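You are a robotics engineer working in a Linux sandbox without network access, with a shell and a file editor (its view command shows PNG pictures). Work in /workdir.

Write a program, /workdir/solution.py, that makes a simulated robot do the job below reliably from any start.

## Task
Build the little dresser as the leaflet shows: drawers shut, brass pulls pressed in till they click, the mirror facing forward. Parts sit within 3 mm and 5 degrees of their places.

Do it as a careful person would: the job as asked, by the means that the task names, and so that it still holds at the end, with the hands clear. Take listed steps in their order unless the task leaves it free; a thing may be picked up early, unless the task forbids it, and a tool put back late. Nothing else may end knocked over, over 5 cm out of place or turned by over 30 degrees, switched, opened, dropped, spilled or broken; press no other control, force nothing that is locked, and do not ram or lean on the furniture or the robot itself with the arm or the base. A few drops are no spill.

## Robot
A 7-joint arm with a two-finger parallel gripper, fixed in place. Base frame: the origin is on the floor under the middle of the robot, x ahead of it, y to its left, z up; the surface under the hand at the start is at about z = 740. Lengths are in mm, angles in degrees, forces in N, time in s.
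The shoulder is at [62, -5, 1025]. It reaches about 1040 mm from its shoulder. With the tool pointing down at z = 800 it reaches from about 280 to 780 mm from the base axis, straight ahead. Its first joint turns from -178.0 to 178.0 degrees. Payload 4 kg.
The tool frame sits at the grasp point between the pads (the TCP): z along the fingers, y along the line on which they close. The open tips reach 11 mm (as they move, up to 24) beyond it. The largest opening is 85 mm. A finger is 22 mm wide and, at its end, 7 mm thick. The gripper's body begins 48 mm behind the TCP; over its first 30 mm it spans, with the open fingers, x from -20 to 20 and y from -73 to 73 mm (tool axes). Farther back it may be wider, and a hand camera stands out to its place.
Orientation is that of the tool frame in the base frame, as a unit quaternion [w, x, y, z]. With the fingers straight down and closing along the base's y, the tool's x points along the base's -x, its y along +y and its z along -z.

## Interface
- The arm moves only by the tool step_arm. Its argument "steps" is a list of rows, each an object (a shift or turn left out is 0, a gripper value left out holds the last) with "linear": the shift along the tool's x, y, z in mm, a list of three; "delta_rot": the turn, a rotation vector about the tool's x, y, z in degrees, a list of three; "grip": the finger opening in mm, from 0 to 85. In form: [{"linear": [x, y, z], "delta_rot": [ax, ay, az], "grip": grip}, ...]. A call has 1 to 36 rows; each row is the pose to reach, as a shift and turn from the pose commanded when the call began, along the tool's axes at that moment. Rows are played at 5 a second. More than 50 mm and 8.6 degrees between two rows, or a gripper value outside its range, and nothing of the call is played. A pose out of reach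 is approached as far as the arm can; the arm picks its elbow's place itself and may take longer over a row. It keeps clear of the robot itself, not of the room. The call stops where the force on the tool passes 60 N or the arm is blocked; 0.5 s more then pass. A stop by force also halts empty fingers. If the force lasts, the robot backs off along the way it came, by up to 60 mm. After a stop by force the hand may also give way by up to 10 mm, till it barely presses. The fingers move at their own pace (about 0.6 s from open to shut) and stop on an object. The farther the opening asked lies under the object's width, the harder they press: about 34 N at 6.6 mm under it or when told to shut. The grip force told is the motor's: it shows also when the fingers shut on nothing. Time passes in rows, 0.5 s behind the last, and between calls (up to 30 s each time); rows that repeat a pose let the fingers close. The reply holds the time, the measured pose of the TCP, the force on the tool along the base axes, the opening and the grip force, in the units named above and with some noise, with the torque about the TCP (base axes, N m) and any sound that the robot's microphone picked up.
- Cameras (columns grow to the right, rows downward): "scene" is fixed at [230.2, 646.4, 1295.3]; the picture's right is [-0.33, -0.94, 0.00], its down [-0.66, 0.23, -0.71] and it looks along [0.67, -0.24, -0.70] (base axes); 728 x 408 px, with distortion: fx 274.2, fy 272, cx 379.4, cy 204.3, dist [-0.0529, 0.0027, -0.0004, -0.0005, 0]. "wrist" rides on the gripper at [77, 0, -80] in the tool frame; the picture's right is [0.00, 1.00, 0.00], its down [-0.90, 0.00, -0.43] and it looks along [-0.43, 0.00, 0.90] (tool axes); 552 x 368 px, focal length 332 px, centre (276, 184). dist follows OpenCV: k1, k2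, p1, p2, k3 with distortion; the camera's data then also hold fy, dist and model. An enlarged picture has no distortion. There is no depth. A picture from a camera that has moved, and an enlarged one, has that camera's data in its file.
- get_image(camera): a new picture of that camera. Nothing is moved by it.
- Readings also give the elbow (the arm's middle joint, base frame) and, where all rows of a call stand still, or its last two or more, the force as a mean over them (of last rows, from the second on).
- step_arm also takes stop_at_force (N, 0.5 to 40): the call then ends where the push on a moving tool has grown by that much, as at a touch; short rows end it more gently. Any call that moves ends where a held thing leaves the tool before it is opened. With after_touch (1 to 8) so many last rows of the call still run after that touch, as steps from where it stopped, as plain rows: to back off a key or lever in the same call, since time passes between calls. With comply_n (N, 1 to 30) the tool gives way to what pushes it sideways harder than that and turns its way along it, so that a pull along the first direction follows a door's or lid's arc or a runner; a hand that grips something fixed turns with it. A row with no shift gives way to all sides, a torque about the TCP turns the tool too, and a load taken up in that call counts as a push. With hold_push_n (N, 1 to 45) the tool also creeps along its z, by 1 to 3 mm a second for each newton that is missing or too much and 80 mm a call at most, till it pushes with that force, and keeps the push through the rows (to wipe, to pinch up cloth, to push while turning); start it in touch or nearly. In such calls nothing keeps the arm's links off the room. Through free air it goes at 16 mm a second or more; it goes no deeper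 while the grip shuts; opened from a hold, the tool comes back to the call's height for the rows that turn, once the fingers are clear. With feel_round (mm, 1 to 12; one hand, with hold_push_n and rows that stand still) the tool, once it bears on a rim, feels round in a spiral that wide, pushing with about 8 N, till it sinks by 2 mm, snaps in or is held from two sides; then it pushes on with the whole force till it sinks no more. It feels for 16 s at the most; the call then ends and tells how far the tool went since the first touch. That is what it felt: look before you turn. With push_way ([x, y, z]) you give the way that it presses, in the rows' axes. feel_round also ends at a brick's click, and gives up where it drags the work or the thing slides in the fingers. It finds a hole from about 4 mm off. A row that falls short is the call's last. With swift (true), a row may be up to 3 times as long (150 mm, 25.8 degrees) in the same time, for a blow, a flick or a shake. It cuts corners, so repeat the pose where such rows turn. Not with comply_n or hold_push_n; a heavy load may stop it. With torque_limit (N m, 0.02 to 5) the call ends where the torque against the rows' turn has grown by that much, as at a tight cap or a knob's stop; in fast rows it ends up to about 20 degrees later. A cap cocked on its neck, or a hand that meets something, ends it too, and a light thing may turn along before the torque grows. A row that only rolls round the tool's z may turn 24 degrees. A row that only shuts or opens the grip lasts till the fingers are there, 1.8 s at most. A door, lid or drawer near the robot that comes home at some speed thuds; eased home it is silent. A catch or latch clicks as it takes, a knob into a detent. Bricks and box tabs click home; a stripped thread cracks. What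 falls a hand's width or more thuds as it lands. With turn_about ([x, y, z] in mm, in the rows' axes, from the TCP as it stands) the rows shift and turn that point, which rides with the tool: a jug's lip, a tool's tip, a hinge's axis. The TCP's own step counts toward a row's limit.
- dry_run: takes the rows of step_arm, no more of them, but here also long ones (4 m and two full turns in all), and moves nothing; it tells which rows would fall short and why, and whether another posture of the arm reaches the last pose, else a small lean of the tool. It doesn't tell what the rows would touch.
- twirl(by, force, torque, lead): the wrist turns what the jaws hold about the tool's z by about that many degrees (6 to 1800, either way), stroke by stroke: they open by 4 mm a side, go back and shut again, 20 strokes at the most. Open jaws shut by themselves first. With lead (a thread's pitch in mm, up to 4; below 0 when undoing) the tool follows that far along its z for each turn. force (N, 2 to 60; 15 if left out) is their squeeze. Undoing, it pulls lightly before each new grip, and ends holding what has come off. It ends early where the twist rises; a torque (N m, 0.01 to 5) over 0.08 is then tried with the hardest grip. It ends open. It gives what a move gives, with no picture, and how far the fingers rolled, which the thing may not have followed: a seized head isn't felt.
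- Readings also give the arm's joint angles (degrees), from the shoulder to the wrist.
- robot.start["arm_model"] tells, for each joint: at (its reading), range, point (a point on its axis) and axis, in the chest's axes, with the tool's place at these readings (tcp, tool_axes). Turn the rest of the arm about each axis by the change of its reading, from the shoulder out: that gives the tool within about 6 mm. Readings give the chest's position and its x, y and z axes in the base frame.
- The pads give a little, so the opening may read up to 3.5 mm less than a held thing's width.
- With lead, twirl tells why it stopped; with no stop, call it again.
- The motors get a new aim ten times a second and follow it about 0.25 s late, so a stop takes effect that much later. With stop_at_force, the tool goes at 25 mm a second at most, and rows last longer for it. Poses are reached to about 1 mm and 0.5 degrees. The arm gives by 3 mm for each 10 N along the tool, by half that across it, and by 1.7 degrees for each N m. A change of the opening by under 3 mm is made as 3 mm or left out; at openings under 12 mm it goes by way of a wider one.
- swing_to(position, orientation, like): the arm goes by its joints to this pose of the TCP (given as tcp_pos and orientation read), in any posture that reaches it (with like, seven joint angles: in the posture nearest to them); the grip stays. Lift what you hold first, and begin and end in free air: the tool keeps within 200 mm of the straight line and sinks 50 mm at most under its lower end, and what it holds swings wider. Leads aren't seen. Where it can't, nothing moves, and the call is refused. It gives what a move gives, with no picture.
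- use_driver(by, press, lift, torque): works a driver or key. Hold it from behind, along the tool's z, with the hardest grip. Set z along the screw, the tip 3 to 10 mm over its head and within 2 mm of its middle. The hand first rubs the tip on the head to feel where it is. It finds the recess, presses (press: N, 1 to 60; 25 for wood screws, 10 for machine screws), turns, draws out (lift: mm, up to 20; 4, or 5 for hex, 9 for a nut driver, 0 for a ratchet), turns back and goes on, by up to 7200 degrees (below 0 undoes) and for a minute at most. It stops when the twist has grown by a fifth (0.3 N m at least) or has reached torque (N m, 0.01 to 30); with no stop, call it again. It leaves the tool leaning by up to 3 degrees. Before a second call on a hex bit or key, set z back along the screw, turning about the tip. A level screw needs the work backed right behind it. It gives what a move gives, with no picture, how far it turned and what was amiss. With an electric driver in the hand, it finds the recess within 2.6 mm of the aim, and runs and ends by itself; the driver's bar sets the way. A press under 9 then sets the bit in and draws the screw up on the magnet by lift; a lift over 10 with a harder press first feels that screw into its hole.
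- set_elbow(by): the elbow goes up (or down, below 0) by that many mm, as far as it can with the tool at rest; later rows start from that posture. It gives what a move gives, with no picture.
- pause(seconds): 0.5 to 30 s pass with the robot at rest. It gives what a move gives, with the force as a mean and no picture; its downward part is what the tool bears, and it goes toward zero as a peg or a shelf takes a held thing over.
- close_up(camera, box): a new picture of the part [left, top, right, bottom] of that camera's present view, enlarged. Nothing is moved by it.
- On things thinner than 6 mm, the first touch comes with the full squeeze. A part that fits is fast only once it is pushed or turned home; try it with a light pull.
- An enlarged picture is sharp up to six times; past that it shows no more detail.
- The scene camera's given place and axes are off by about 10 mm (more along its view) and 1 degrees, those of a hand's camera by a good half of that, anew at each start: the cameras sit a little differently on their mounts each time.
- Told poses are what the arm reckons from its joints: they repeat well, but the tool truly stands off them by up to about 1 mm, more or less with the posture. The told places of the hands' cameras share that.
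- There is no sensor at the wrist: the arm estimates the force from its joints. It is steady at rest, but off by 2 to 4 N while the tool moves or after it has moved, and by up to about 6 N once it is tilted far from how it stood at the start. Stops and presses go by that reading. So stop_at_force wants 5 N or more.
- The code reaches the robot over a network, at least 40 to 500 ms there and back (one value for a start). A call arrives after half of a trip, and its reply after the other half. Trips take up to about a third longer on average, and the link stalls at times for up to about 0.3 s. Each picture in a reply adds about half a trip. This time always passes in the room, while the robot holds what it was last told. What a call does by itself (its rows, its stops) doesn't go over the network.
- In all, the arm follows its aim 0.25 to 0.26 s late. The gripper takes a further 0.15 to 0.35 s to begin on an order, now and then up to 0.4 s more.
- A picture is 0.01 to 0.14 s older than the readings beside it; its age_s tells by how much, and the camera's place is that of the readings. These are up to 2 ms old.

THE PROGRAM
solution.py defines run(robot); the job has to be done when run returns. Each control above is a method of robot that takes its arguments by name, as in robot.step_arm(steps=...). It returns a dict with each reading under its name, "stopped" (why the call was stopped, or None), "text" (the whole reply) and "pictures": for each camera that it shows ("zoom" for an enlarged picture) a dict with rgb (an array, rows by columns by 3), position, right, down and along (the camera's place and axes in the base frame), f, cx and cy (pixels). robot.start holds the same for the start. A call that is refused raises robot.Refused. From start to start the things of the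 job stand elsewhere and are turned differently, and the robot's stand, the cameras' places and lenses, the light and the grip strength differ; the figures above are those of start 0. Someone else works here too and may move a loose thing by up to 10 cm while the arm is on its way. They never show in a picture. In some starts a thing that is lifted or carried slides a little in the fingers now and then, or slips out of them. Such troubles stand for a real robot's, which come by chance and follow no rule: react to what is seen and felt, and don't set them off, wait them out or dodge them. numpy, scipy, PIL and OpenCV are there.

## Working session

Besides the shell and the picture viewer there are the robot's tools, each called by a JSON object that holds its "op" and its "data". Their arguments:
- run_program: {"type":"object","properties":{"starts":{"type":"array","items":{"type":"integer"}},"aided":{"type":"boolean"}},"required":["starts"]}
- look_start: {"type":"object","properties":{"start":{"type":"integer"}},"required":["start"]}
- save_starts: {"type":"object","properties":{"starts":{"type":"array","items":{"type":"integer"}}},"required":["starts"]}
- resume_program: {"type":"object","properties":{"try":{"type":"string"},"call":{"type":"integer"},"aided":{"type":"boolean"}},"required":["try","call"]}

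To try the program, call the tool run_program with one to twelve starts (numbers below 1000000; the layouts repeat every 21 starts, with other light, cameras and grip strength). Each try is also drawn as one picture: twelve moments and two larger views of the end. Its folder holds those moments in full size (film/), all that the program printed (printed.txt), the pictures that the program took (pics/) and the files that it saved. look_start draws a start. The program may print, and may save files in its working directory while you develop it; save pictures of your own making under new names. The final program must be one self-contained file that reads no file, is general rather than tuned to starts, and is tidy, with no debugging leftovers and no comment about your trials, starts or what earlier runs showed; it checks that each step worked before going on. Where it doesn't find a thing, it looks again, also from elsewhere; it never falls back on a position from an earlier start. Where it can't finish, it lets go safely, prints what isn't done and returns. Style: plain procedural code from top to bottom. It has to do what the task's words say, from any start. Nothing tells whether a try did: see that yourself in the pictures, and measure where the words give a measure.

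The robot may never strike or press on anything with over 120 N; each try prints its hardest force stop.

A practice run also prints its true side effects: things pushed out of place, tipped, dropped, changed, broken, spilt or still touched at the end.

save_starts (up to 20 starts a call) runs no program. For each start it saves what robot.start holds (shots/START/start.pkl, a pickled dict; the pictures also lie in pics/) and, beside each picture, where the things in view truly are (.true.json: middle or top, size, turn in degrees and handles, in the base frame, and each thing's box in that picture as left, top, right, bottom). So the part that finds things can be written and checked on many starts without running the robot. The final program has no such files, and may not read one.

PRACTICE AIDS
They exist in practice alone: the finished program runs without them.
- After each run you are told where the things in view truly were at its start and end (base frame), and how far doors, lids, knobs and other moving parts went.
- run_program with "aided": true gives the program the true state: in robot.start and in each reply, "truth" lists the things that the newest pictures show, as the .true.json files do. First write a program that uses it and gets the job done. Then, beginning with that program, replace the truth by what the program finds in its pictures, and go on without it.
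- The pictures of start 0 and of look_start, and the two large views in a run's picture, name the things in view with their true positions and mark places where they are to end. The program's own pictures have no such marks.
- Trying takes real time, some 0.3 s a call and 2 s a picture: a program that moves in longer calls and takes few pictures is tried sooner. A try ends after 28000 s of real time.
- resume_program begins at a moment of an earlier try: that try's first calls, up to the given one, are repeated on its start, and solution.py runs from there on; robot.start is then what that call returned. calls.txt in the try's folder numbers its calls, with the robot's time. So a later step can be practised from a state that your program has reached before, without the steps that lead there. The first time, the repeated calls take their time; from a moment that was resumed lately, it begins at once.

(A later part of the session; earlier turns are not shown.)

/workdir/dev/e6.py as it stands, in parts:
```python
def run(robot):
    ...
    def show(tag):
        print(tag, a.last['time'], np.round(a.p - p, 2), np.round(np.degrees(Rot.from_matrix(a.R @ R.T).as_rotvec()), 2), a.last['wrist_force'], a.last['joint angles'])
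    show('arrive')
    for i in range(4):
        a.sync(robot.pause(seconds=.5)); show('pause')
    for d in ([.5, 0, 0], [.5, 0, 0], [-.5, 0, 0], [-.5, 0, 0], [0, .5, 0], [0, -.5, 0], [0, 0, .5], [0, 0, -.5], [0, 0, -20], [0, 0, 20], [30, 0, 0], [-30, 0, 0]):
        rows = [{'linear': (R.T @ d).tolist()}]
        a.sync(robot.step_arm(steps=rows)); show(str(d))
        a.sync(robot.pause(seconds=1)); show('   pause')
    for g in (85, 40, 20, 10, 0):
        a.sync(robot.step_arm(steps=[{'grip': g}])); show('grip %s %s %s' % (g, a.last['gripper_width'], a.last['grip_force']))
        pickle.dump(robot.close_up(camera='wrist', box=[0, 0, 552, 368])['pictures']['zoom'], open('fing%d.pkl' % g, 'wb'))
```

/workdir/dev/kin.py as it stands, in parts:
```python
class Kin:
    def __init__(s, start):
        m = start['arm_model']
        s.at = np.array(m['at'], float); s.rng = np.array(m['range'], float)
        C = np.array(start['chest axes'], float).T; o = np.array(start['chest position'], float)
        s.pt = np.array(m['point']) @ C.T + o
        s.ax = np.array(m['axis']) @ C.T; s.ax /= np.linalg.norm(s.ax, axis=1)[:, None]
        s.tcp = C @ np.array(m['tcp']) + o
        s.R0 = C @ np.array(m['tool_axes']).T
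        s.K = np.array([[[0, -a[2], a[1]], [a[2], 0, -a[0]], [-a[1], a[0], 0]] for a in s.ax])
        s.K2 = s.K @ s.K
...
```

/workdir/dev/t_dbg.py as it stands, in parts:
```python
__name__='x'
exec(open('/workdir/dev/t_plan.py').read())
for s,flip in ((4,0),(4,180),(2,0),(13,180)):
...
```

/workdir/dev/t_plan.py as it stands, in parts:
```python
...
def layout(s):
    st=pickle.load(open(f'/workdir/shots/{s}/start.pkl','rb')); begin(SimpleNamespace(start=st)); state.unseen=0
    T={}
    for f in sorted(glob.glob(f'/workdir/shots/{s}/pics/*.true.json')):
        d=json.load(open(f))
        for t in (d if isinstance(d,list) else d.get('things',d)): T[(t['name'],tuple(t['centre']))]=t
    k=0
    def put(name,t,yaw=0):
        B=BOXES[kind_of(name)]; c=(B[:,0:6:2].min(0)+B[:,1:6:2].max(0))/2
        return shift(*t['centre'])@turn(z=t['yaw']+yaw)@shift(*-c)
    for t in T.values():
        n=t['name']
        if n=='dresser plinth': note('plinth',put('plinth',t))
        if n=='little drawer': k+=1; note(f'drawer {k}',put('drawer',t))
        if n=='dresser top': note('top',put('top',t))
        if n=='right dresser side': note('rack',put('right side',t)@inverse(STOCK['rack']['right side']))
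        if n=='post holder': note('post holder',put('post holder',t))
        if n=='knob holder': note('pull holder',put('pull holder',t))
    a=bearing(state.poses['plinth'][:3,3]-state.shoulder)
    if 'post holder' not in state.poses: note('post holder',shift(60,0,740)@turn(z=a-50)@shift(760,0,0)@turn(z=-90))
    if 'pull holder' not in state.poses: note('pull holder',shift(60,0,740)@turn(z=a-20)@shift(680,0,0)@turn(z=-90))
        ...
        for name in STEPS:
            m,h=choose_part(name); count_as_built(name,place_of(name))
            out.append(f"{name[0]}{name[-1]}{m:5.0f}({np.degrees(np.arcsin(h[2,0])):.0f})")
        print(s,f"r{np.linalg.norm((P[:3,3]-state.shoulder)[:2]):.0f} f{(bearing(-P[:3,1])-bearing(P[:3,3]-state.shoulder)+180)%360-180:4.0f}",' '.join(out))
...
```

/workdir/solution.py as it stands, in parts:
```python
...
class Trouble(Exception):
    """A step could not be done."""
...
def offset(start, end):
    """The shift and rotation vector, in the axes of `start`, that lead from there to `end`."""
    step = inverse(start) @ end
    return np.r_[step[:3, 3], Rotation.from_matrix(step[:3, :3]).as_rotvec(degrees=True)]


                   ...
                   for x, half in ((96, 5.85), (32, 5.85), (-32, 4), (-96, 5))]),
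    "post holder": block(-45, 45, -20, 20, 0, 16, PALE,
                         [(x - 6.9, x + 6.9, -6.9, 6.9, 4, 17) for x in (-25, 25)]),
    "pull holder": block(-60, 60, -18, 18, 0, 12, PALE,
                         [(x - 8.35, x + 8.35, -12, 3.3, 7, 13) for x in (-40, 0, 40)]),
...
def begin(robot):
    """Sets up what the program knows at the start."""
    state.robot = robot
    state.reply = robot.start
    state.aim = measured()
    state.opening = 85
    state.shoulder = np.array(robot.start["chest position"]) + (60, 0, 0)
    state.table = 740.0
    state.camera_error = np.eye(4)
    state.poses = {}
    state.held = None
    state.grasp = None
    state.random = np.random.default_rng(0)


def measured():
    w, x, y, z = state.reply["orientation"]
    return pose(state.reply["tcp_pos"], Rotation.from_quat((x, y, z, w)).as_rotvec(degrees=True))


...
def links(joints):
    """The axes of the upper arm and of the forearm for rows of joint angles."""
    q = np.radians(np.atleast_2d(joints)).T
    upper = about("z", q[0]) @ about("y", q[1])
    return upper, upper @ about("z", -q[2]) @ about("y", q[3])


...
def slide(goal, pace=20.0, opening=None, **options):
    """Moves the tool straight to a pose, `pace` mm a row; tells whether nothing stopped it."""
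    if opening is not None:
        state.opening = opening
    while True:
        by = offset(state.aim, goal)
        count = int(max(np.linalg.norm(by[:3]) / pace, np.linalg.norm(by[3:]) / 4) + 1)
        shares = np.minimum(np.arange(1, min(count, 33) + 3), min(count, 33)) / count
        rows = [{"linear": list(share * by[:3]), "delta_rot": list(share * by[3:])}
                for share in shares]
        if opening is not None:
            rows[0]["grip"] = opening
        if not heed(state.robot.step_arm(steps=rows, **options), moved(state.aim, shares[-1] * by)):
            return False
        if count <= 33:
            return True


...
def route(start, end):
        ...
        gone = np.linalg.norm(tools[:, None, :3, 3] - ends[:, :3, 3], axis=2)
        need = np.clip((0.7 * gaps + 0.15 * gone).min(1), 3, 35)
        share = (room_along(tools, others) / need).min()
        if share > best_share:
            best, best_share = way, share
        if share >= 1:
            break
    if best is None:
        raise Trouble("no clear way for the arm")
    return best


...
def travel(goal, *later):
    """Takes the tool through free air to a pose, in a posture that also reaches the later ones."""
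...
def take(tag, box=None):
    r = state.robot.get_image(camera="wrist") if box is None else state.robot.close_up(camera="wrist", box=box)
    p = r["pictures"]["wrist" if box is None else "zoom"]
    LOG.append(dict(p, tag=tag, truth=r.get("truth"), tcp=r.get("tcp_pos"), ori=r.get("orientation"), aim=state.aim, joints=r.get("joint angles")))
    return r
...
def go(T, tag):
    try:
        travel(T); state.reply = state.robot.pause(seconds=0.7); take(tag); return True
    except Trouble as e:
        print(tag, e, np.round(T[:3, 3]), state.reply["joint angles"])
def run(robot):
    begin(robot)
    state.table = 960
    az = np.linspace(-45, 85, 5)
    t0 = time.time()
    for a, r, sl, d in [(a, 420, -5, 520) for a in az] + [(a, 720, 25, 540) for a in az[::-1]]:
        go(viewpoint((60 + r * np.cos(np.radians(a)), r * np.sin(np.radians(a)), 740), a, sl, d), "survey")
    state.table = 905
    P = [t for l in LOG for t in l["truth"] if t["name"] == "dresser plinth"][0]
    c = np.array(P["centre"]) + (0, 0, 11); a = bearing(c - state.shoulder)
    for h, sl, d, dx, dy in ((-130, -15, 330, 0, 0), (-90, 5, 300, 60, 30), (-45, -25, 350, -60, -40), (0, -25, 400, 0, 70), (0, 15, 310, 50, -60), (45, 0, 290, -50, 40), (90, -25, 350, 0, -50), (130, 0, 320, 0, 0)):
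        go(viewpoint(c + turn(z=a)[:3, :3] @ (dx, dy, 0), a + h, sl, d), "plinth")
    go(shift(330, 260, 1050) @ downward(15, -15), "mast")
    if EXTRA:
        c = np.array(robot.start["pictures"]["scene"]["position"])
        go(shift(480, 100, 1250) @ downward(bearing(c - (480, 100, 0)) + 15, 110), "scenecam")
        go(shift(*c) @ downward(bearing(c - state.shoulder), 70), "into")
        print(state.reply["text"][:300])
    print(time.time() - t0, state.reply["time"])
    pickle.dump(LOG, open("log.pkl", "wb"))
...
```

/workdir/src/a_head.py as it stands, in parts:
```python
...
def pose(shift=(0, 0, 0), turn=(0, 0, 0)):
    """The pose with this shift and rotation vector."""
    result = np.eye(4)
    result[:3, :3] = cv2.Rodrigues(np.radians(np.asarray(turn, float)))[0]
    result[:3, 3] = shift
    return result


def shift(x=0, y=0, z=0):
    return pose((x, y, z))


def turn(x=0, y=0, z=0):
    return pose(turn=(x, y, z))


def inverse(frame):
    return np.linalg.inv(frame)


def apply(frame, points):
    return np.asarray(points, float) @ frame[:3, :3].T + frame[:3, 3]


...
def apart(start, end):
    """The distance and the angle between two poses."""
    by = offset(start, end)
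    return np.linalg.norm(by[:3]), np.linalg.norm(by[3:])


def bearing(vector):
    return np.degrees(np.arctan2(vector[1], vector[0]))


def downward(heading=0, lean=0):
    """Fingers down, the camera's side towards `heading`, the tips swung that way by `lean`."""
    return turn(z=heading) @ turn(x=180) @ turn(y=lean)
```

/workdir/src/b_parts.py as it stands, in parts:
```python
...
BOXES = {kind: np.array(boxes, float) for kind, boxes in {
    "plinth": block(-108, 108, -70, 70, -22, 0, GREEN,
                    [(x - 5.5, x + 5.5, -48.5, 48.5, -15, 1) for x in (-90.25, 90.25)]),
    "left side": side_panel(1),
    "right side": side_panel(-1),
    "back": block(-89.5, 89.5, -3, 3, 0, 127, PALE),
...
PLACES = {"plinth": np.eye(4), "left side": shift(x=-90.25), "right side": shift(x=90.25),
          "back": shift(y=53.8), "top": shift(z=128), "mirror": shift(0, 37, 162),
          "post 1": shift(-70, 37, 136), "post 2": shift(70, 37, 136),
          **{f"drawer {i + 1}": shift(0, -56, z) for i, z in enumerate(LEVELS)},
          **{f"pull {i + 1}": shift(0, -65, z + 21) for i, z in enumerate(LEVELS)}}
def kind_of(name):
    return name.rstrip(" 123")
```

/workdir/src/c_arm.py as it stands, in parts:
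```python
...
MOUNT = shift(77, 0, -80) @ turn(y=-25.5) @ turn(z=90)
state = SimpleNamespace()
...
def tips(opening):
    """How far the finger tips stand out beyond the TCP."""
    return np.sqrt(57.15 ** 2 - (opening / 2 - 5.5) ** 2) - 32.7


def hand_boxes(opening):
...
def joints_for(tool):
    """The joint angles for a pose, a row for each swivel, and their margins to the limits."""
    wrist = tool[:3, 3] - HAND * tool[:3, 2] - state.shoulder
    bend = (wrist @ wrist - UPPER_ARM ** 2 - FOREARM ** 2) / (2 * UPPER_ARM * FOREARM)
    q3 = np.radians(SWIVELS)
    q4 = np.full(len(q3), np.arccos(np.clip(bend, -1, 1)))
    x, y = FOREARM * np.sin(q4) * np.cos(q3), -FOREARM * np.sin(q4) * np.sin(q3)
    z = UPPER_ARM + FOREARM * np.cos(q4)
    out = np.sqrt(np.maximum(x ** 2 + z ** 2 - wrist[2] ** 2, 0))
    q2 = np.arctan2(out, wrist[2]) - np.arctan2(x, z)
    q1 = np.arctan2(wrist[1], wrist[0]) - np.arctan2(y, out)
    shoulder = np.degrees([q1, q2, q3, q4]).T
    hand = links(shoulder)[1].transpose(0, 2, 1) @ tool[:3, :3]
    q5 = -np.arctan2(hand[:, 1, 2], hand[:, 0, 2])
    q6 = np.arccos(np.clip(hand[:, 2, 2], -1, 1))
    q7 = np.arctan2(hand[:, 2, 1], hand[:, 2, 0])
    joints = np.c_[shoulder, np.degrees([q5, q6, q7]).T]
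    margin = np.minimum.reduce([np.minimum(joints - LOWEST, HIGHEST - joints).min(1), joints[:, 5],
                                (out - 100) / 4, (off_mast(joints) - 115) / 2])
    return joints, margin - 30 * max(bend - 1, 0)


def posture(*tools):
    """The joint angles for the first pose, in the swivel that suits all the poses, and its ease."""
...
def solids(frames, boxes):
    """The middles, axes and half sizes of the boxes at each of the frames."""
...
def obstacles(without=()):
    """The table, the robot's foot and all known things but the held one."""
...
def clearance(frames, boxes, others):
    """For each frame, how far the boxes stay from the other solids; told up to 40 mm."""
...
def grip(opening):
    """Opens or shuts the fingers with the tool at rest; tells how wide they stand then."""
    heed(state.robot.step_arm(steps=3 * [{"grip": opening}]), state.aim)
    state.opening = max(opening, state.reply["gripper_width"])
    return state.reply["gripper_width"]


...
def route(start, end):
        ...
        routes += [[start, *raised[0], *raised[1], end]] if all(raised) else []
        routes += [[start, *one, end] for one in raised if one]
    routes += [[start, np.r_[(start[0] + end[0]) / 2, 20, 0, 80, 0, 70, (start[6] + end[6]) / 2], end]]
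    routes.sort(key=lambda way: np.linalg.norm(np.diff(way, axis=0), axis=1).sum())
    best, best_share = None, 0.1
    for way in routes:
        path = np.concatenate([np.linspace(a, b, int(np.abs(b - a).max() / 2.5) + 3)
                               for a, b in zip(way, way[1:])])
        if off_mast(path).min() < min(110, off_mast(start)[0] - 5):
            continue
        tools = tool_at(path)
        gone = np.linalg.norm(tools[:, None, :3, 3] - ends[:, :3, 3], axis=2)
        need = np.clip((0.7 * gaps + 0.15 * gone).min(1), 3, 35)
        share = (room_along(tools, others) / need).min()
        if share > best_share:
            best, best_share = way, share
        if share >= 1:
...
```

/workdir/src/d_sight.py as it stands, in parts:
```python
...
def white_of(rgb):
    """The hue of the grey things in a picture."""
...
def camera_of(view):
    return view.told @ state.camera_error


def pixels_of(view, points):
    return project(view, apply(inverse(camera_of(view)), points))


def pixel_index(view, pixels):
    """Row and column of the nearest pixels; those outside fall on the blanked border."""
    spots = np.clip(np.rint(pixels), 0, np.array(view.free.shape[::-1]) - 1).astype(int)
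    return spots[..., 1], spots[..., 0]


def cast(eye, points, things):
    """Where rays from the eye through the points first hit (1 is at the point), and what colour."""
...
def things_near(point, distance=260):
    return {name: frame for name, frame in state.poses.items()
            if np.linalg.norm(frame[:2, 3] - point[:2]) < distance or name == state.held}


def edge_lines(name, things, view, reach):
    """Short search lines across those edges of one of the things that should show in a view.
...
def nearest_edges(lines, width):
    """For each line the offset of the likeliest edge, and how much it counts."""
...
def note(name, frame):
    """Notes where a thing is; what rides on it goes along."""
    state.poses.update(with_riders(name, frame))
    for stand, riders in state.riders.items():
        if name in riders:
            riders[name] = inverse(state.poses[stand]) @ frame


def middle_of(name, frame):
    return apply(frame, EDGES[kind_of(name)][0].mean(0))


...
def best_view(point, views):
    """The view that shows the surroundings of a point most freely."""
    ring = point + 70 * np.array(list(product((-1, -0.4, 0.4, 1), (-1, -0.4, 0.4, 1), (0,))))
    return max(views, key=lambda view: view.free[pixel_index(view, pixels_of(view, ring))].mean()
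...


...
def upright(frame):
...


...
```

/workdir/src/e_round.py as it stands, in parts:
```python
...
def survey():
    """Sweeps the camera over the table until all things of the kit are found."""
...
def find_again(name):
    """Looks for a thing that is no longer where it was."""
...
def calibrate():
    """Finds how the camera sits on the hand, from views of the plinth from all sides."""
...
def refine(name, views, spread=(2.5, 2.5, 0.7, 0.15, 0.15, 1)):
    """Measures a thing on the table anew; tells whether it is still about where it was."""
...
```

```bash
cd /workdir && sed -i 's/(off_mast(joints) - 115) \/ 2/(off_mast(joints) - 90) \/ 2/; s/min(110, off_mast(start)\[0\] - 5)/min(88, off_mast(start)[0] - 5)/' src/c_arm.py && cat > src/f_plan.py <<'E'
# ---------------------------------------------------------------- planning

HOVER = 75
STEPS = ("right side", "left side", "back", "drawer 1", "drawer 2", "drawer 3", "top",
         "pull 1", "pull 2", "pull 3", "post 1", "post 2", "mirror")


def holds(spot, heading, alongs, leans, foot=None):
    """Tool poses in a part's frame, from either end of it, each with its drawbacks as a cost.

    The camera should see the part's near `foot`, given by how far out and how high it is.
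    """
    found = []
    for end, along, lean in product((0, 180), alongs, leans):
        hold = shift(x=along, z=spot[2]) @ downward(0, lean)
        cost = 0.08 * abs(along) + 0.12 * abs(lean)
        if foot:
            camera = hold @ MOUNT
            _, down, ahead = apply(inverse(camera), (foot[0], 0, foot[1]))
            cost += min(max(foot[0] + 18 - camera[0, 3], 0)
                        + 2 * max(-np.degrees(down / ahead) - 27, 0), 20)
        found.append((shift(*spot[:2]) @ turn(z=heading + end) @ hold, cost))
    return found


def pull_holds(front, below, leans):
    """Holds on a pull's head: the pads end `front` behind the pin and reach `below` its axis."""
    found = []
    for lean in leans:
        tool = downward(-90, -lean)
        fore, rear = apply(tool, [(-11, 0, tips(16)), (11, 0, tips(16))])
        found.append((shift(y=-front - fore[1], z=-below - rear[2]) @ tool, 0.4 * (lean - leans[0])))
    return found


def handling(width, opening, lift, holds, hosts, looks, way=(0, 0, 1), turns=((0, 0, 0),), first=None):
    """How a part is handled.

    It is `width` thick between the fingers and comes free of its stand after `lift`.  `hosts`
    tells which parts take it in, and at which of its points.  It goes home against `way`, with a
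    look at each of the distances in `looks`, and sits the same after each of the `turns`.
    `first` are the holds for taking it up, where those differ.
    """
    return SimpleNamespace(width=width, opening=opening, lift=lift, holds=holds, hosts=hosts,
                           looks=looks, way=np.array(way), turns=[turn(*by) for by in turns],
                           first=first or holds)


LEANS = range(-40, 41, 5)
EITHER_WAY = ((0, 0, 0), (0, 0, 180))
SIDE = handling(10, 26, 14, holds((0, 4, 128), 90, range(-20, 31, 10), LEANS, (60, 0)),
                {"plinth": (0, 0, 0)}, (40, 19))
HANDLING = {
    "left side": SIDE, "right side": SIDE,
    "back": handling(6, 34, 14, holds((0, 0, 120), 0, range(20, 61, 10), LEANS, (89.5, 0)),
                     {"left side": (-89.5, 0, 128), "right side": (89.5, 0, 128)}, (155, 133),
                     turns=EITHER_WAY),
    "drawer": handling(9, 25, 40, holds((0, -4.5, 35), 0, range(-40, 1, 10), range(-20, 21, 5)),
                       {"left side": (-85, 0, 16), "right side": (85, 0, 16)}, (112, 108), (0, -1, 0)),
    "top": handling(20, 40, 20, holds((0, 0, 46), 0, (0,), (0,)),
                    {"left side": (-90, 0, 4), "right side": (90, 0, 4)}, (30, 12)),
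    "pull": handling(16, 22, 10, pull_holds(1, 7.5, (16, 20, 24)), {"drawer": (0, 0, 0)}, (30, 12),
                     (0, -1, 0), [(0, roll, 0) for roll in (0, -20, 20, -40, 40)],
                     pull_holds(-5, 2.4, (0, 4, 8))),
    "post": handling(12, 26, 12, holds((0, 0, 92), 90, (0,), LEANS, (7.5, 0)),
                     {"top": (0, 0, 12)}, (40, 17), turns=EITHER_WAY),
    "mirror": handling(8, 30, 14, holds((0, 0, 100), 0, range(0, 46, 9), LEANS, (66, 0)),
                       {"post 1": (-70, 0, 70), "post 2": (70, 0, 70)}, (92, 78, 22)),
}


def stand_of(name):
    """The thing that the part waits in or sits on, or else the part itself."""
    return next((stand for stand, riders in state.riders.items() if name in riders), name)


def hosts_of(name):
    hosts = HANDLING[kind_of(name)].hosts
    return {name.replace("pull", host) if host == "drawer" else host: at for host, at in hosts.items()}


def place_of(name):
    """Where a part belongs, going by where the parts that take it in truly stand."""
    place = upright(state.poses["plinth"]) @ PLACES[name]
    points = np.array([apply(inverse(place) @ state.poses[host] @ inverse(PLACES[host]) @ PLACES[name], at)
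                       for host, at in hosts_of(name).items()])
    miss = (points - list(hosts_of(name).values())).mean(0)
    return place @ pose(miss, (0, 0, bearing(points[-1] - points[0])))


def on_way_in(name, out):
    """The part's pose `out` mm before its place; a drawer floats midway between its runners."""
    return place_of(name) @ shift(*(out * HANDLING[kind_of(name)].way + (0, 0, 2.2 * ("drawer" in name))))


def picking(name, frame, hold):
    """The tool's poses above a part, on it, and with the part lifted."""
    tool = frame @ hold
    return [tool @ shift(z=-HOVER), tool, shift(z=HANDLING[kind_of(name)].lift + 20) @ tool]


def placing(name, hold):
    """The tool's poses before a part's place, on the way in, at home, and drawn back."""
    tools = [on_way_in(name, share * HANDLING[kind_of(name)].looks[0]) @ hold for share in (1, 0.5, 0)]
    return tools + [tools[-1] @ shift(z=-HOVER)]


def merit_of(name, tools, others, least_room=0.3):
    """How easily and how clear of the other things the hand gets to these poses; 0 at best."""
    ease = posture(*tools)[1]
    if ease < 1:
        return ease - 100
    room = clearance(np.array(tools), hand_boxes(HANDLING[kind_of(name)].opening), others).min()
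    return min(ease, 12) - 12 + 2 * (min(room, 5) - 5) - 100 * (room < least_room)


def lane_merit(name, source):
    """How clear of the other things the part is on its way in; 0 at best."""
    frames = [on_way_in(name, out) for out in np.linspace(0, HANDLING[kind_of(name)].looks[0], 12)]
    others = obstacles(without=[source, "plinth", *state.riders["plinth"]])
    room = clearance(np.array(frames), BOXES[kind_of(name)], others).min()
    return min(room - 8, 0) - 100 * (room < 2.5)


def plan(name, source):
    """How best to bring `source` to the place of `name`: with one hold, or else with two."""
    how = HANDLING[kind_of(name)]
    others, own = obstacles(without=[source]), solids(np.eye(4), BOXES[kind_of(name)])
    takes = [(merit_of(name, picking(name, upright(state.poses[source]), hold), others), cost, hold)
             for hold, cost in how.first if clearance(hold, hand_boxes(0)[-1:], own)[0] > 3]
    puts = [(merit_of(name, placing(name, spin @ hold), others) - 0.02 * apart(spin, np.eye(4))[1] % 3.6,
             cost, hold, spin) for (hold, cost), spin in product(how.holds, how.turns)
            if clearance(hold, hand_boxes(0)[-1:], own)[0] > 3]
    plans = [(take + put - cost, hold, hold, spin)
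             for take, cost, first in takes for put, _, hold, spin in puts if hold is first]
    if kind_of(name) in ("pull", "mirror"):
        take, _, first = max(takes, key=lambda entry: entry[0] - entry[1] / 4)
        plans += [(take + put - cost - 14, first, hold, spin)
                  for put, cost, hold, spin in puts if hold[:3, 1] @ first[:3, 1] > 0]
    merit, first, hold, spin = max(plans, key=lambda entry: entry[0])
    return SimpleNamespace(merit=merit + lane_merit(name, source), source=source, first=first,
                           hold=hold, spin=spin)


def choose_part(name):
    """Gives the name to the best of the like parts that are left, and tells the plan for it."""
    left = [part for part in STEPS[STEPS.index(name):] if kind_of(part) == kind_of(name)]
    best = max((plan(name, part) for part in left), key=lambda one: one.merit)
    for table in (state.poses, *state.riders.values()):
        table.update({b: table.pop(a) for a, b in {name: best.source, best.source: name}.items()
                      if a in table})
    return best


def move_to_stand(name, stand, frame):
    """Notes that a part has left the stand that it was in, and where it is now."""
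    state.riders.get(stand_of(name), {}).pop(name, None)
    if stand:
        state.riders[stand][name] = None
    note(name, frame)


def choose_front():
    """The plinth is the same from both sides: makes that one the front which suits the arm."""
    poses, riders = state.poses, state.riders
    merits = {}
    for flip in (0, 180):
        state.poses, state.riders = deepcopy((poses, riders))
        note("plinth", poses["plinth"] @ turn(z=flip))
        merits[flip] = 0
        for name in STEPS:
            merits[flip] += choose_part(name).merit
            move_to_stand(name, "plinth", place_of(name))
    state.poses, state.riders = poses, riders
    note("plinth", poses["plinth"] @ turn(z=max(merits, key=merits.get)))


E
python3 - <<'E'
s=open('/workdir/dev/t_plan.py').read()
s=s.replace("m,h=choose_part(name); count_as_built(name,place_of(name))","p=choose_part(name); move_to_stand(name,'plinth',place_of(name)); m,h=p.merit,p.hold")
s=s.replace("""({np.degrees(np.arcsin(h[2,0])):.0f})")""","""({np.degrees(np.arcsin(h[2,0])):.0f}{'*' if p.first is not p.hold else ''})")""")
open('/workdir/dev/t_plan.py','w').write(s)
E
(python3 dev/t_plan.py 0 1 2 3 4 5 6 7 8 9 > /tmp/a.txt 2>&1 &  python3 dev/t_plan.py 10 11 12 13 14 15 16 17 18 19 > /tmp/b.txt 2>&1; wait); cat /tmp/a.txt /tmp/b.txt | sed 's/  */ /g; s/re -1(-5) le -1(-5)//; s/tp -*0(0)//'
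```

```text
0 r455 f -23  bk -6(-15) d1 -2(0) d2 0(0) d3 -8(20)  p1 -30(-16*) p2 -30(-16*) p3 -32(-20*) p1 0(0) p2 0(0) mr -8(-35)
0 r455 f 157  bk -6(-15) d1 -2(0) d2 0(0) d3 -10(-15)  p1 -31(-16*) p2 -31(-16*) p3 -32(-20*) p1 0(0) p2 0(0) mr -15(0*)
1 r437 f-173  bk -3(0) d1 -2(20) d2 -2(10) d3 0(0)  p1 -31(-16*) p2 -32(-16*) p3 -33(-20*) p1 -2(15) p2 -2(15) mr -1(0)
1 r437 f 7  bk -3(0) d1 -2(0) d2 0(0) d3 0(0)  p1 -30(-16*) p2 -30(-16*) p3 -32(-20*) p1 -2(15) p2 -2(15) mr -1(0)
2 r537 f 71 re -1(-5) le -2(-10) bk -4(-10) d1 -6(0) d2 0(0) d3 0(0)  p1 -30(-16*) p2 -132(-16*) p3 -134(-20*) p1 -2(15) p2 -2(15) mr -15(0*)
2 r537 f-109 re -1(-5) le -2(-10) bk -4(-10) d1 -111(0) d2 0(0) d3 0(0)  p1 -30(-16*) p2 -132(-16*) p3 -134(-20*) p1 -2(15) p2 -2(15) mr -5(-20)
3 r407 f 62  bk -4(-10) d1 -5(0) d2 0(0) d3 0(0)  p1 -30(-16*) p2 -30(-16*) p3 -32(-20*) p1 -2(15) p2 -2(15) mr -8(-15)
3 r407 f-118  bk -4(-10) d1 -7(0) d2 0(0) d3 0(0)  p1 -30(-16*) p2 -30(-16*) p3 -32(-20*) p1 -2(15) p2 -2(15) mr -5(-20)
4 r398 f 128  bk -3(-5) d1 -5(0) d2 0(0) d3 0(0)  p1 -30(-16*) p2 -30(-16*) p3 -32(-20*) p1 -2(15) p2 -2(15) mr -18(0*)
4 r398 f -52  bk -3(-5) d1 -2(0) d2 0(0) d3 0(0)  p1 -30(-16*) p2 -30(-16*) p3 -32(-20*) p1 -2(15) p2 -2(15) mr -9(-25)
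5 r373 f -61  bk -3(0) d1 -2(0) d2 0(0) d3 0(0)  p1 -30(-16*) p2 -30(-16*) p3 -32(-20*) p1 -2(15) p2 -2(15) mr -1(0)
5 r373 f 119  bk -3(0) d1 -6(0) d2 0(0) d3 0(0)  p1 -30(-16*) p2 -30(-16*) p3 -32(-20*) p1 -2(15) p2 -2(15) mr -1(0)
6 r498 f 72  bk -3(0) d1 -6(0) d2 0(0) d3 -2(-15)  p1 -30(-16*) p2 -30(-16*) p3 -133(-20*) p1 -2(15) p2 -2(15) mr -1(-5)
6 r498 f-108  bk -3(0) d1 -108(0) d2 0(0) d3 -2(-15)  p1 -30(-16*) p2 -30(-16*) p3 -133(-20*) p1 -2(15) p2 -2(15) mr -1(-5)
7 r495 f 63  bk -3(0) d1 -6(0) d2 0(0) d3 -5(20)  p1 -30(-16*) p2 -30(-16*) p3 -32(-20*) p1 -2(15) p2 -2(15) mr -2(-5)
7 r495 f-117  bk -3(0) d1 -110(0) d2 0(0) d3 -5(20)  p1 -30(-16*) p2 -30(-16*) p3 -32(-20*) p1 -2(15) p2 -2(15) mr -2(-10)
8 r509 f 79  bk -3(0) d1 -6(0) d2 -1(10) d3 0(0)  p1 -30(-16*) p2 -30(-16*) p3 -32(-20*) p1 -1(5) p2 -1(5) mr -1(0)
8 r509 f-101  bk -3(0) d1 -3(0) d2 0(0) d3 -1(-10)  p1 -30(-16*) p2 -30(-16*) p3 -32(-20*) p1 -1(5) p2 -1(5) mr -1(0)
9 r396 f-160  bk -3(0) d1 -2(20) d2 -2(15) d3 -1(-5)  p1 -31(-16*) p2 -132(-16*) p3 -134(-20*) p1 -2(15) p2 -2(15) mr -1(0)
9 r396 f 20  bk -3(0) d1 -2(0) d2 0(0) d3 0(0)  p1 -30(-16*) p2 -132(-16*) p3 -133(-20*) p1 -2(15) p2 -2(15) mr -1(0)
8.14499568939209
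10 r465 f-111  bk -3(0) d1 -5(0) d2 0(0) d3 0(0)  p1 -30(-16*) p2 -30(-16*) p3 -32(-20*) p1 -2(15) p2 -2(15) mr -2(-10)
10 r465 f 69  bk -3(0) d1 -6(0) d2 0(0) d3 0(0)  p1 -30(-16*) p2 -30(-16*) p3 -32(-20*) p1 -2(15) p2 -2(15) mr -2(-10)
11 r382 f -99  bk -3(-5) d1 -110(0) d2 0(0) d3 -2(-15)  p1 -30(-16*) p2 -30(-16*) p3 -32(-20*) p1 0(0) p2 0(0) mr -3(-15)
11 r382 f 81  bk -3(-5) d1 -5(0) d2 0(0) d3 -2(-15)  p1 -30(-16*) p2 -30(-16*) p3 -32(-20*) p1 0(0) p2 0(0) mr -3(-10)
12 r304 f 92 re -5(-20) le -1(-5) bk -3(0) d1 -6(0) d2 0(0) d3 -2(10)  p1 -30(-16*) p2 -30(-16*) p3 -32(-20*) p1 0(0) p2 0(0) mr -1(0)
12 r304 f -88 re -1(-5) le -6(-20) bk -3(0) d1 -14(0) d2 0(0) d3 0(0)  p1 -30(-16*) p2 -30(-16*) p3 -32(-20*) p1 0(0) p2 0(0) mr -1(0)
13 r568 f -87  bk -3(0) d1 -2(0) d2 0(0) d3 0(0)  p1 -30(-16*) p2 -30(-16*) p3 -32(-20*) p1 -2(15) p2 -8(15) mr -3(-15)
13 r568 f 93  bk -3(0) d1 -6(0) d2 0(0) d3 0(0)  p1 -30(-16*) p2 -30(-16*) p3 -32(-20*) p1 -2(20) p2 -2(15) mr -15(0*)
14 r462 f -86  bk -3(0) d1 -108(0) d2 0(0) d3 -4(20)  p1 -30(-16*) p2 -30(-16*) p3 -32(-20*) p1 -2(15) p2 -2(15) mr -1(-5)
14 r462 f 94  bk -3(0) d1 -6(0) d2 0(0) d3 -4(20)  p1 -30(-16*) p2 -30(-16*) p3 -32(-20*) p1 -2(15) p2 -2(15) mr -1(-5)
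15 r436 f 4  bk -3(-5) d1 -6(0) d2 0(0) d3 0(0)  p1 -30(-16*) p2 -30(-16*) p3 -32(-20*) p1 -2(15) p2 -2(15) mr -3(-15)
15 r436 f-176  bk -3(-5) d1 -3(20) d2 -2(15) d3 0(0)  p1 -31(-16*) p2 -33(-20*) p3 -33(-20*) p1 -2(15) p2 -2(15) mr -3(-15)
16 r471 f 158  bk -3(0) d1 -2(0) d2 0(0) d3 -2(-15)  p1 -31(-16*) p2 -30(-16*) p3 -32(-20*) p1 0(0) p2 0(0) mr -1(0)
16 r471 f -22  bk -3(0) d1 -2(0) d2 0(0) d3 -2(-15)  p1 -30(-16*) p2 -30(-16*) p3 -32(-20*) p1 0(0) p2 0(0) mr -1(0)
17 r561 f-169  bk -3(-5) d1 -2(15) d2 0(0) d3 0(0)  p1 -30(-16*) p2 -30(-16*) p3 -32(-20*) p1 -2(15) p2 -2(15) mr -3(-10)
17 r561 f 11  bk -3(-5) d1 -8(20) d2 -101(-20) d3 -114(-5)  p1 -137(-16*) p2 -139(-16*) p3 -140(-16*) p1 -2(15) p2 -2(15) mr -3(-10)
18 r406 f 152  bk -3(0) d1 -2(15) d2 -1(5) d3 -9(-5)  p1 -31(-16*) p2 -31(-16*) p3 -32(-20*) p1 -2(15) p2 -2(15) mr -2(-10)
18 r406 f -28  bk -3(0) d1 -2(0) d2 0(0) d3 -2(-15)  p1 -30(-16*) p2 -30(-16*) p3 -32(-20*) p1 -2(15) p2 -2(15) mr -2(-10)
19 r465 f 147  bk -3(0) d1 -2(0) d2 0(0) d3 0(0)  p1 -30(-16*) p2 -30(-16*) p3 -32(-20*) p1 -2(15) p2 -2(15) mr -2(-10)
19 r465 f -33  bk -3(0) d1 -2(0) d2 0(0) d3 0(0)  p1 -30(-16*) p2 -30(-16*) p3 -32(-20*) p1 -2(15) p2 -2(15) mr -2(-10)
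7.986916542053223
```

```bash
cd /workdir && cat > src/g_job.py <<'E'
# ---------------------------------------------------------------- handling the parts

def zoom_on(view, points, margin=15):
    """An enlarged view of these points."""
    pixels = pixels_of(view, points)
    size = np.array(view.free.shape[::-1], float)
    low, high = np.clip(pixels.min(0) - margin, 0, size), np.clip(pixels.max(0) + margin, 0, size)
    half = size * np.clip(((high - low) / size).max(), 0.25, 0.6) / 2
    middle = np.clip((low + high) / 2, half, size - half)
    return look(box=list(np.r_[middle - half, middle + half]))


def corners_of(name, frame):
    boxes = BOXES[kind_of(name)]
    return apply(frame, list(product(*zip(boxes[:, 0:6:2].min(0), boxes[:, 1:6:2].max(0)))))


def go_to(goal, *later):
    if not travel(goal, *later):
        raise Trouble("no clear way for the arm")


def creep(goal, force, pace=2.0):
    """Moves straight and slowly till the tool is there or meets this force; tells what is left."""
    slide(goal, pace, stop_at_force=force)
    return apart(measured(), goal)[0]


def sight_stock(name):
    """Measures a waiting part from above it; tells whether it is still about where it was."""
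    stand = stand_of(name)
    views = [look()]
    if not refine(stand, views):
        return False
    if stand != name:
        views.append(zoom_on(views[0], corners_of(name, state.poses[name])))
        spread = {"back": (3, 0.7, 0.3, 3, 0.1, 0.4), "mirror": (3, 0.7, 0.3, 2, 0.1, 0.4),
                  "pull": (0.3, 0.5, 0.2, 0.1, 0.1, 0.5)}.get(kind_of(name), (0.6, 2, 0.3, 0.2, 1, 0.4))
        note(name, fit(name, state.poses[name], views, spread)[0])
    return True


def squeeze(name):
    """Shuts the fingers on a part, and notes how it then sits between them."""
    if abs(grip(0) - HANDLING[kind_of(name)].width + 1) > 3:
        raise Trouble(f"the fingers stand {state.reply['gripper_width']} mm apart on the {name}")
    grasp = inverse(measured()) @ upright(state.poses[name])
    move_to_stand(name, None, state.poses[name])
    state.held, state.grasp = name, grasp


def centred(grasp, hold):
    """The grasp nearest to this one in which the part lies flat between the pads, as in the hold."""
    miss = offset(np.eye(4), grasp @ hold)
    return pose(miss[:3] * (1, 0, 1), miss[3:] * (0, 1, 0)) @ inverse(hold)


def take(name):
    """Takes up the part that is to go in next; tells the plan for it."""
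    how = HANDLING[kind_of(name)]
    grip(60)
    for _ in range(4):
        chosen = choose_part(name)
        if chosen.merit < -90:
            raise Trouble(f"no way to bring the {name} to its place")
        tools = picking(name, upright(state.poses[name]), chosen.first)
        go_to(*tools)
        if not sight_stock(name):
            find_again(stand_of(name))
        elif apart(tools[1], upright(state.poses[name]) @ chosen.first)[0] < 6:
            break
    else:
        raise Trouble(f"the {name} does not stay put")
    above, on, lifted = picking(name, upright(state.poses[name]), chosen.first)
    grip(how.opening)
    if creep(on, 8, pace=4) > 2.5:
        slide(above)
        raise Trouble(f"the fingers were stopped on their way to the {name}")
    squeeze(name)
    state.grasp = centred(state.grasp, chosen.first)
    if creep(shift(z=how.lift + 20) @ state.aim, 25, pace=4) > 3:
        raise Trouble(f"the {name} does not come free")
    return chosen


def let_go(name, stand):
    """Opens the fingers and draws the hand back."""
    frame = measured() @ state.grasp
    grip(HANDLING[kind_of(name)].opening)
    state.held = None
    move_to_stand(name, stand, frame)
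    creep(state.aim @ shift(z=-HOVER), 12, pace=5)


def resting_places(name):
    """Where a part may be set down for a new hold."""
    if name == "mirror":
        return [upright(state.poses["rack"]) @ pose((x, 0, 6), (0, 0, yaw))
                for x in (96, 32) for yaw in (90, -90)]
    return [shift(*spot[:2], state.table + 8) @ turn(z=yaw)
            for spot in state.vacated for yaw in range(0, 360, 30)]


def change_hold(name, chosen):
    """Sets the part down, turns the loosened fingers about it, and takes it up again."""
    how = HANDLING[kind_of(name)]
    others = obstacles(without=["table"])

    def tools_at(frame):
        return [*picking(name, frame, inverse(state.grasp))[:0:-1], *picking(name, frame, chosen.hold)[1:]]

    def merit(frame):
        return merit_of(name, tools_at(frame), others) - np.abs(
            posture(*tools_at(frame))[0] - state.reply["joint angles"]).max() / 100

    frame = max(resting_places(name), key=merit)
    lifted, down = tools_at(frame)[:2]
    go_to(*tools_at(frame))
    look()
    slide(shift(z=how.lift + 3) @ down, 5)
    if creep(shift(z=-2) @ down, 6, pace=1) > 4.5:
        slide(lifted)
        raise Trouble(f"the {name} could not be set down")
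    slide(shift(z=0.7) @ state.aim)
    frame = shift(z=frame[2, 3] - (state.aim @ state.grasp)[2, 3]) @ state.aim @ state.grasp
    grip(how.width + 4)
    look()
    slide(frame @ chosen.hold, 2)
    look()
    note(name, frame)
    squeeze(name)
    state.grasp = centred(state.grasp, chosen.hold)
    slide(shift(z=how.lift + 20) @ state.aim, 5)


def sight_dresser(name, views):
    """Measures the dresser, and the parts that are to take this one in."""
    frame, share, _ = fit("plinth", state.poses["plinth"], views, (1.5, 1.5, 0.5, 0.15, 0.15, 0.7))
    if share < 0.45:
        return False
    note("plinth", frame)
    for host in hosts_of(name):
        if host != "plinth":
            note(host, fit(host, state.poses[host], views, LOOSENESS[kind_of(host)])[0])
    return True


LOOSENESS = {"left side": (0.4, 0.4, 0.2, 0.1, 0.5, 0.3), "right side": (0.4, 0.4, 0.2, 0.1, 0.5, 0.3),
             "back": (0.5, 0.4, 0.3, 0.3, 0.1, 0.2), "drawer": (0.8, 0.6, 0.4, 0.2, 0.1, 0.3),
             "top": (0.5, 0.5, 0.3, 0.1, 0.1, 0.3), "pull": (0.3, 0.5, 0.3, 0.3, 0.3, 0.3),
             "post": (0.3, 0.3, 0.2, 1.5, 1.5, 1), "mirror": (1.5, 0.5, 0.3, 2, 0.2, 0.4)}


def sight_held(name, views, hold):
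    """Measures how the part sits in the fingers."""
    tool = views[0].tool
    droop = 1.5 if kind_of(name) == "drawer" else 0.3
    frame, share, _ = fit(name, tool @ state.grasp, views, (1.5, 0.4, 1, droop, 1, 0.3), pivot=tool)
    state.grasp = inverse(tool) @ frame
    state.poses[name] = frame
    return share


def put_in(name, chosen):
    """Brings the held part to its place, pushes it home and lets go."""
    how = HANDLING[kind_of(name)]

    def tool(out):
        return on_way_in(name, out) @ chosen.spin @ inverse(state.grasp)

    go_to(*(tool(out) for out in (how.looks[0], how.looks[0] / 2, 0)))
    for out in how.looks:
        if out != how.looks[0] and creep(tool(out), 6, pace=3) > 2:
            raise Trouble(f"the {name} met something on its way in")
        views = [look()]
        views.append(zoom_on(views[0], apply(state.poses[name], nearest_foot(name, views[0])), 60))
        sight_held(name, views, chosen.hold)
        if not sight_dresser(name, views) and name != "top":
            raise Trouble("the dresser is not where it was")
    slide(tool(how.looks[-1] - 2))
    left = creep(tool(-2), 25 if kind_of(name) == "pull" else 8, pace=1.5)
    look()
    if left > 4.5:
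        raise Trouble(f"the {name} stopped {left - 2:.0f} mm short of its place")
    let_go(name, "plinth")


def nearest_foot(name, view):
    """The lowest of the held part's edge points that the view shows."""
    points = EDGES[kind_of(name)][0]
    seen = apply(state.poses[name], points + EDGES[kind_of(name)][2])
    shown = (view.free[pixel_index(view, pixels_of(view, seen))]
             & (cast(camera_of(view)[:3, 3], seen, {name: state.poses[name]})[0] > 0.999))
    return points[shown][points[shown, 2] < points[shown, 2].min() + 10]


def check(name):
    """Looks whether a part that was let go sits in its place."""
    views = [look()]
    note(name, place_of(name))
    sight_dresser(name, views)
    frame, share, _ = fit(name, place_of(name), views, np.maximum(LOOSENESS[kind_of(name)], 0.7))
    note(name, frame)
    return share


def prepare():
    state.white = white_of(state.robot.start["pictures"]["wrist"]["rgb"])
    views = survey()
    calibrate()
    for name in LOOSE[1:]:
        if name in state.poses:
            refine(name, [best_view(middle_of(name, state.poses[name]), views)], (6, 6, 0.5, 0.1, 0.1, 1.5))
    state.vacated = [middle_of(name, state.poses[name]) for name in LOOSE[1:5]]
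    choose_front()


def build(name):
    chosen = take(name)
    if chosen.first is not chosen.hold:
        change_hold(name, chosen)
    put_in(name, chosen)
    check(name)


def run(robot):
    begin(robot)
    prepare()
    for name in STEPS:
        build(name)
E
cat > dev/wrap.py <<'E'


# ================================================================ development wrapper
import base64, pickle, sys, time, traceback, zlib, os
np.set_printoptions(precision=2, suppress=True, linewidth=200)
D = SimpleNamespace(calls=0, pending=[], n=0, truth={}, out=open("trace.txt", "w"), step="prep", t0=time.time())
def say(*a):
    print(*a, file=D.out, flush=True)
def dev_overlay(view, items):
    im = cv2.resize((255 * (view.rgb[:, :, ::-1] / 255.) ** .75).astype(np.uint8), None, fx=2, fy=2, interpolation=cv2.INTER_CUBIC)
    for name, frame in items.items():
        l = edge_lines(name, items, view, 5)
        if not l or not len(l.seen): continue
        gap, w = nearest_edges(l, 1.5)
        tol = 2.2 * np.hypot(0.5, 0.25 * view.focus / l.seen[:, 2])
        for p, g, ww, b, t in zip(l.pixels, gap, w, l.border, tol):
            ok = abs(g) < t and ww > (.15 if b else .08)
            cv2.circle(im, tuple(np.rint(((p + .5) * 2 - .5) * 8).astype(int)), 10, ((0, 255, 0) if b else (255, 255, 0)) if ok else ((0, 0, 255) if b else (255, 0, 255)), -1, cv2.LINE_AA, 3)
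    return im
def snapshot():
    return deepcopy({k: v for k, v in vars(state).items() if k not in ("robot", "reply")} | {"reply": {k: v for k, v in state.reply.items() if k not in ("pictures", "truth", "arm_model")}})
def flush():
    for tag, shot, view, before in D.pending:
        if D.step != "prep" and OVERLAYS:
            im = dev_overlay(view, {k: v for k, v in things_near(view.tool[:3, 3], 300).items() if k != "leaflet"})
            cv2.putText(im, tag, (5, 20), 0, 0.7, (0, 255, 255), 2)
            cv2.imwrite(f"o_{tag}.jpg", im)
        pickle.dump(dict(shot=shot, before=before, after=snapshot()), open(f"v_{tag}.pkl", "wb"))
    D.pending = []
class Proxy:
    def __init__(self, robot):
        self.real, self.start, self.Refused = robot, robot.start, robot.Refused
    def __getattr__(self, name):
        def call(**kw):
            if name not in ("get_image", "close_up"): flush()
            try:
                r = getattr(self.real, name)(**kw)
            except self.Refused as e:
                say("   refused", name, str(e)[:200]); raise
            D.calls += 1
            if name in ("get_image", "close_up"):
                D.shot = dict(list(r["pictures"].values())[0], truth=r.get("truth")); D.truth = r.get("truth") or []
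            else:
                extra = {k: v for k, v in r.items() if k not in ("stopped", "text", "time", "tcp_pos", "orientation", "wrist_force", "ft_torque", "gripper_width", "grip_force", "joint angles", "mean force", "elbow", "pictures", "truth", "chest position", "chest axes")}
                if name == "step_arm" or r["stopped"] or extra:
                    last = kw["steps"][-1] if "steps" in kw else {}
                    say(f"   #{D.calls} t{r['time']} {name} n{len(kw.get('steps', ()))}", {k: np.round(v, 1).tolist() for k, v in last.items()}, {k: v for k, v in kw.items() if k not in ("steps", "like", "position", "orientation")}, "->", r["tcp_pos"], "F", r["wrist_force"], "w", r["gripper_width"], r["grip_force"], r["stopped"] or "", extra or "")
            return r
        return call
TRUE = {"plinth": "dresser plinth", "left side": "left dresser side", "right side": "right dresser side", "back": "back panel", "drawer": "little drawer", "top": "dresser top", "post": "mirror post", "mirror": "framed mirror", "pull": "brass pull", "rack": "panel rack", "post holder": "post holder", "pull holder": "knob holder", "leaflet": "dresser leaflet"}
def versus(name, frame):
    B = BOXES[kind_of(name)]; c = apply(frame, (B[:, 0:6:2].min(0) + B[:, 1:6:2].max(0)) / 2)
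    ts = [t for t in D.truth if t["name"] == TRUE[kind_of(name)]]
    if not ts: return ""
    t = min(ts, key=lambda t: np.linalg.norm(c - t["centre"]))
    return f"err {np.round((c - t['centre']) @ frame[:3, :3], 1)} yaw {(bearing(frame[:3, 0]) - t['yaw'] + 90) % 180 - 90:.1f} tilt {t['tilt']}"
real_look, real_fit = look, fit
def look(box=None):
    view = real_look(box); D.n += 1
    tag = f"{D.calls:04d}_{D.step.replace(' ', '')}_{sys._getframe(1).f_code.co_name}"
    D.pending.append((tag, D.shot, view, snapshot())); say("  look", tag)
    return view
def fit(name, frame, views, spread, pivot=None, **kw):
    r = real_fit(name, frame, views, spread, pivot, **kw)
    who = sys._getframe(1).f_code.co_name
    if who != "find":
        p = frame if pivot is None else pivot
        say(f"    fit {name} ({who}) share {r[1]:.2f} n {sum(len(m[2]) for m in r[2])} moved", offset(p, r[0] @ inverse(frame) @ p), versus(name, r[0]))
    return r
real_build = build
class Halt(Exception): pass
def build(name):
    flush(); D.step = name
    if name == STOP_AT: raise Halt()
    pickle.dump((name, D.calls, snapshot()), open(f"s_{name.replace(' ', '')}.pkl", "wb"))
    say(f"== {name} from call {D.calls}, real {time.time() - D.t0:.0f} s")
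    real_build(name)
    say("   placed", name, offset(state.poses["plinth"] @ PLACES[name], state.poses[name]))
real_prepare = prepare
def prepare():
    if not RESUME:
        real_prepare(); say("camera", offset(np.eye(4), state.camera_error))
real_run = run
def run(robot):
    global STEPS, begin
    robot = Proxy(robot)
    try:
        if RESUME:
            name, D.calls, snap = pickle.loads(zlib.decompress(base64.b64decode(RESUME)))
            vars(state).update(snap); state.robot = robot
            for step in STEPS[STEPS.index(name):]: build(step)
        else:
            real_run(robot)
    except Halt:
        pass
    except Exception as e:
        say(traceback.format_exc()); print("FAILED at", D.step, repr(e))
    flush(); print(f"calls {D.calls} real {time.time() - D.t0:.0f} s")
E
cat > dev/mk.py <<'E'
"""python3 dev/mk.py [resume=runs/X/s_name.pkl] [stop=name] [plain]"""
import sys,glob,base64,zlib,pickle
a=dict((x.split('=')+[''])[:2] for x in sys.argv[1:])
s=''.join(open(f).read().rstrip('\n')+'\n\n\n' for f in sorted(glob.glob('/workdir/src/*.py'))).rstrip('\n')+'\n'
if 'plain' not in a:
    r=None
    if 'resume' in a:
        b=open(a['resume'],'rb').read(); r=base64.b64encode(zlib.compress(b)).decode(); print('resume at call',pickle.loads(b)[1])
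    s+=open('/workdir/dev/wrap.py').read()+f"RESUME = {r!r}\nSTOP_AT = {a.get('stop')!r}\nOVERLAYS = {'noov' not in a}\n"
    if 'extra' in a: s+=open(a['extra']).read()
open('/workdir/solution.py','w').write(s); compile(s,'s','exec'); print(len(s.splitlines()),'lines')
E
python3 dev/mk.py
```

```text
1399 lines
```

{"op": "run_program", "data": {"starts": [0,5], "aided": true}}

```text
start 0: the program ran to its end; ended at 359 s after 159 calls; force stops 0; side effects: dc drawer2 is still touched; picture: runs/012_start0/film.png
truly, at the start (base frame, mm): dresser plinth middle [467.0, 203.0, 751.0], turned 93.0 degrees; left dresser side middle [592.0, 455.0, 821.0], turned -99.0 degrees; right dresser side middle [584.0, 398.0, 821.0], turned -99.0 degrees; back panel middle [601.0, 526.0, 810.0], turned -9.0 degrees; little drawer middle [344.0, -77.0, 760.0], turned -102.0 degrees; little drawer middle [505.0, -41.0, 760.0], turned -95.0 degrees; little drawer middle [435.0, -302.0, 760.0], turned -168.0 degrees; dresser top middle [370.0, 519.0, 758.0], turned 82.0 degrees; mirror post middle [602.0, -209.0, 793.0], turned -114.0 degrees; mirror post middle [582.0, -254.0, 793.0], turned -114.0 degrees; framed mirror middle [610.0, 585.0, 796.0], turned -9.0 degrees; brass pull middle [617.0, 44.0, 755.0], turned -91.0 degrees; brass pull middle [616.0, 4.0, 755.0], turned -91.0 degrees; brass pull middle [615.0, -36.0, 755.0], turned -91.0 degrees; post holder middle [592.0, -231.0, 748.0], turned -114.0 degrees; knob holder middle [616.0, 4.0, 746.0], turned -91.0 degrees
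truly, at the end (base frame, mm): dresser plinth middle [467.0, 203.0, 751.0], turned 93.0 degrees; left dresser side middle [468.0, 116.0, 822.0], turned 93.0 degrees; right dresser side middle [459.0, 289.0, 822.0], turned 93.0 degrees; back panel middle [414.0, 199.0, 825.0], turned 93.0 degrees; little drawer middle [344.0, -77.0, 760.0], turned -102.0 degrees; little drawer middle [505.0, -41.0, 760.0], turned -95.0 degrees; little drawer middle [589.0, 209.0, 784.0], turned 93.0 degrees; dresser top middle [370.0, 519.0, 758.0], turned 82.0 degrees; mirror post middle [602.0, -209.0, 793.0], turned -114.0 degrees; mirror post middle [582.0, -254.0, 793.0], turned -114.0 degrees; framed mirror middle [610.0, 585.0, 796.0], turned -9.0 degrees; brass pull middle [617.0, 44.0, 755.0], turned -91.0 degrees; brass pull middle [616.0, 4.0, 755.0], turned -91.0 degrees; knob holder middle [616.0, 4.0, 746.0], turned -91.0 degrees; dresser leaflet middle [792.0, 32.0, 873.0], turned -89.0 degrees; panel rack middle [596.0, 490.0, 750.0], turned -99.0 degrees
FAILED at drawer 1 Trouble('the dresser is not where it was')
calls 159 real 380 s

start 5: the program ran to its end; ended at 192 s after 83 calls; force stops 0; side effects: dc right is still touched; picture: runs/012_start5/film.png
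truly, at the start (base frame, mm): dresser plinth middle [432.0, -27.0, 751.0], turned 25.0 degrees; left dresser side middle [567.0, 210.0, 821.0], turned -95.0 degrees; right dresser side middle [563.0, 153.0, 821.0], turned -95.0 degrees; back panel middle [571.0, 281.0, 810.0], turned -5.0 degrees; little drawer middle [318.0, -283.0, 760.0], turned -89.0 degrees; little drawer middle [479.0, -275.0, 760.0], turned -97.0 degrees; little drawer middle [465.0, -477.0, 760.0], turned 172.0 degrees; dresser top middle [345.0, 332.0, 758.0], turned 79.0 degrees; mirror post middle [670.0, -283.0, 793.0], turned -60.0 degrees; mirror post middle [695.0, -326.0, 793.0], turned -60.0 degrees; framed mirror middle [576.0, 341.0, 796.0], turned -5.0 degrees; brass pull middle [695.0, -117.0, 755.0], turned -114.0 degrees; brass pull middle [662.0, -190.0, 755.0], turned -114.0 degrees; panel rack middle [568.0, 245.0, 750.0], turned -95.0 degrees; knob holder middle [679.0, -154.0, 746.0], turned -114.0 degrees; dresser leaflet middle [835.0, -98.0, 873.0], turned -90.0 degrees
truly, at the end (base frame, mm): dresser plinth middle [432.0, -27.0, 751.0], turned 25.0 degrees; left dresser side middle [567.0, 210.0, 821.0], turned -95.0 degrees; right dresser side middle [509.0, 14.0, 823.0], turned 25.0 degrees; back panel middle [571.0, 281.0, 810.0], turned -5.0 degrees; little drawer middle [318.0, -283.0, 760.0], turned -89.0 degrees; little drawer middle [479.0, -275.0, 760.0], turned -97.0 degrees; little drawer middle [465.0, -477.0, 760.0], turned 172.0 degrees; dresser top middle [345.0, 332.0, 758.0], turned 79.0 degrees; mirror post middle [670.0, -283.0, 793.0], turned -60.0 degrees; mirror post middle [695.0, -326.0, 793.0], turned -60.0 degrees; framed mirror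 middle [576.0, 341.0, 796.0], turned -5.0 degrees; panel rack middle [568.0, 245.0, 750.0], turned -95.0 degrees; knob holder middle [679.0, -154.0, 746.0], turned -114.0 degrees; dresser leaflet middle [835.0, -98.0, 873.0], turned -90.0 degrees; post holder middle [683.0, -304.0, 748.0], turned -60.0 degrees
FAILED at right side Trouble('the right side stopped 4 mm short of its place')
calls 83 real 203 s
```

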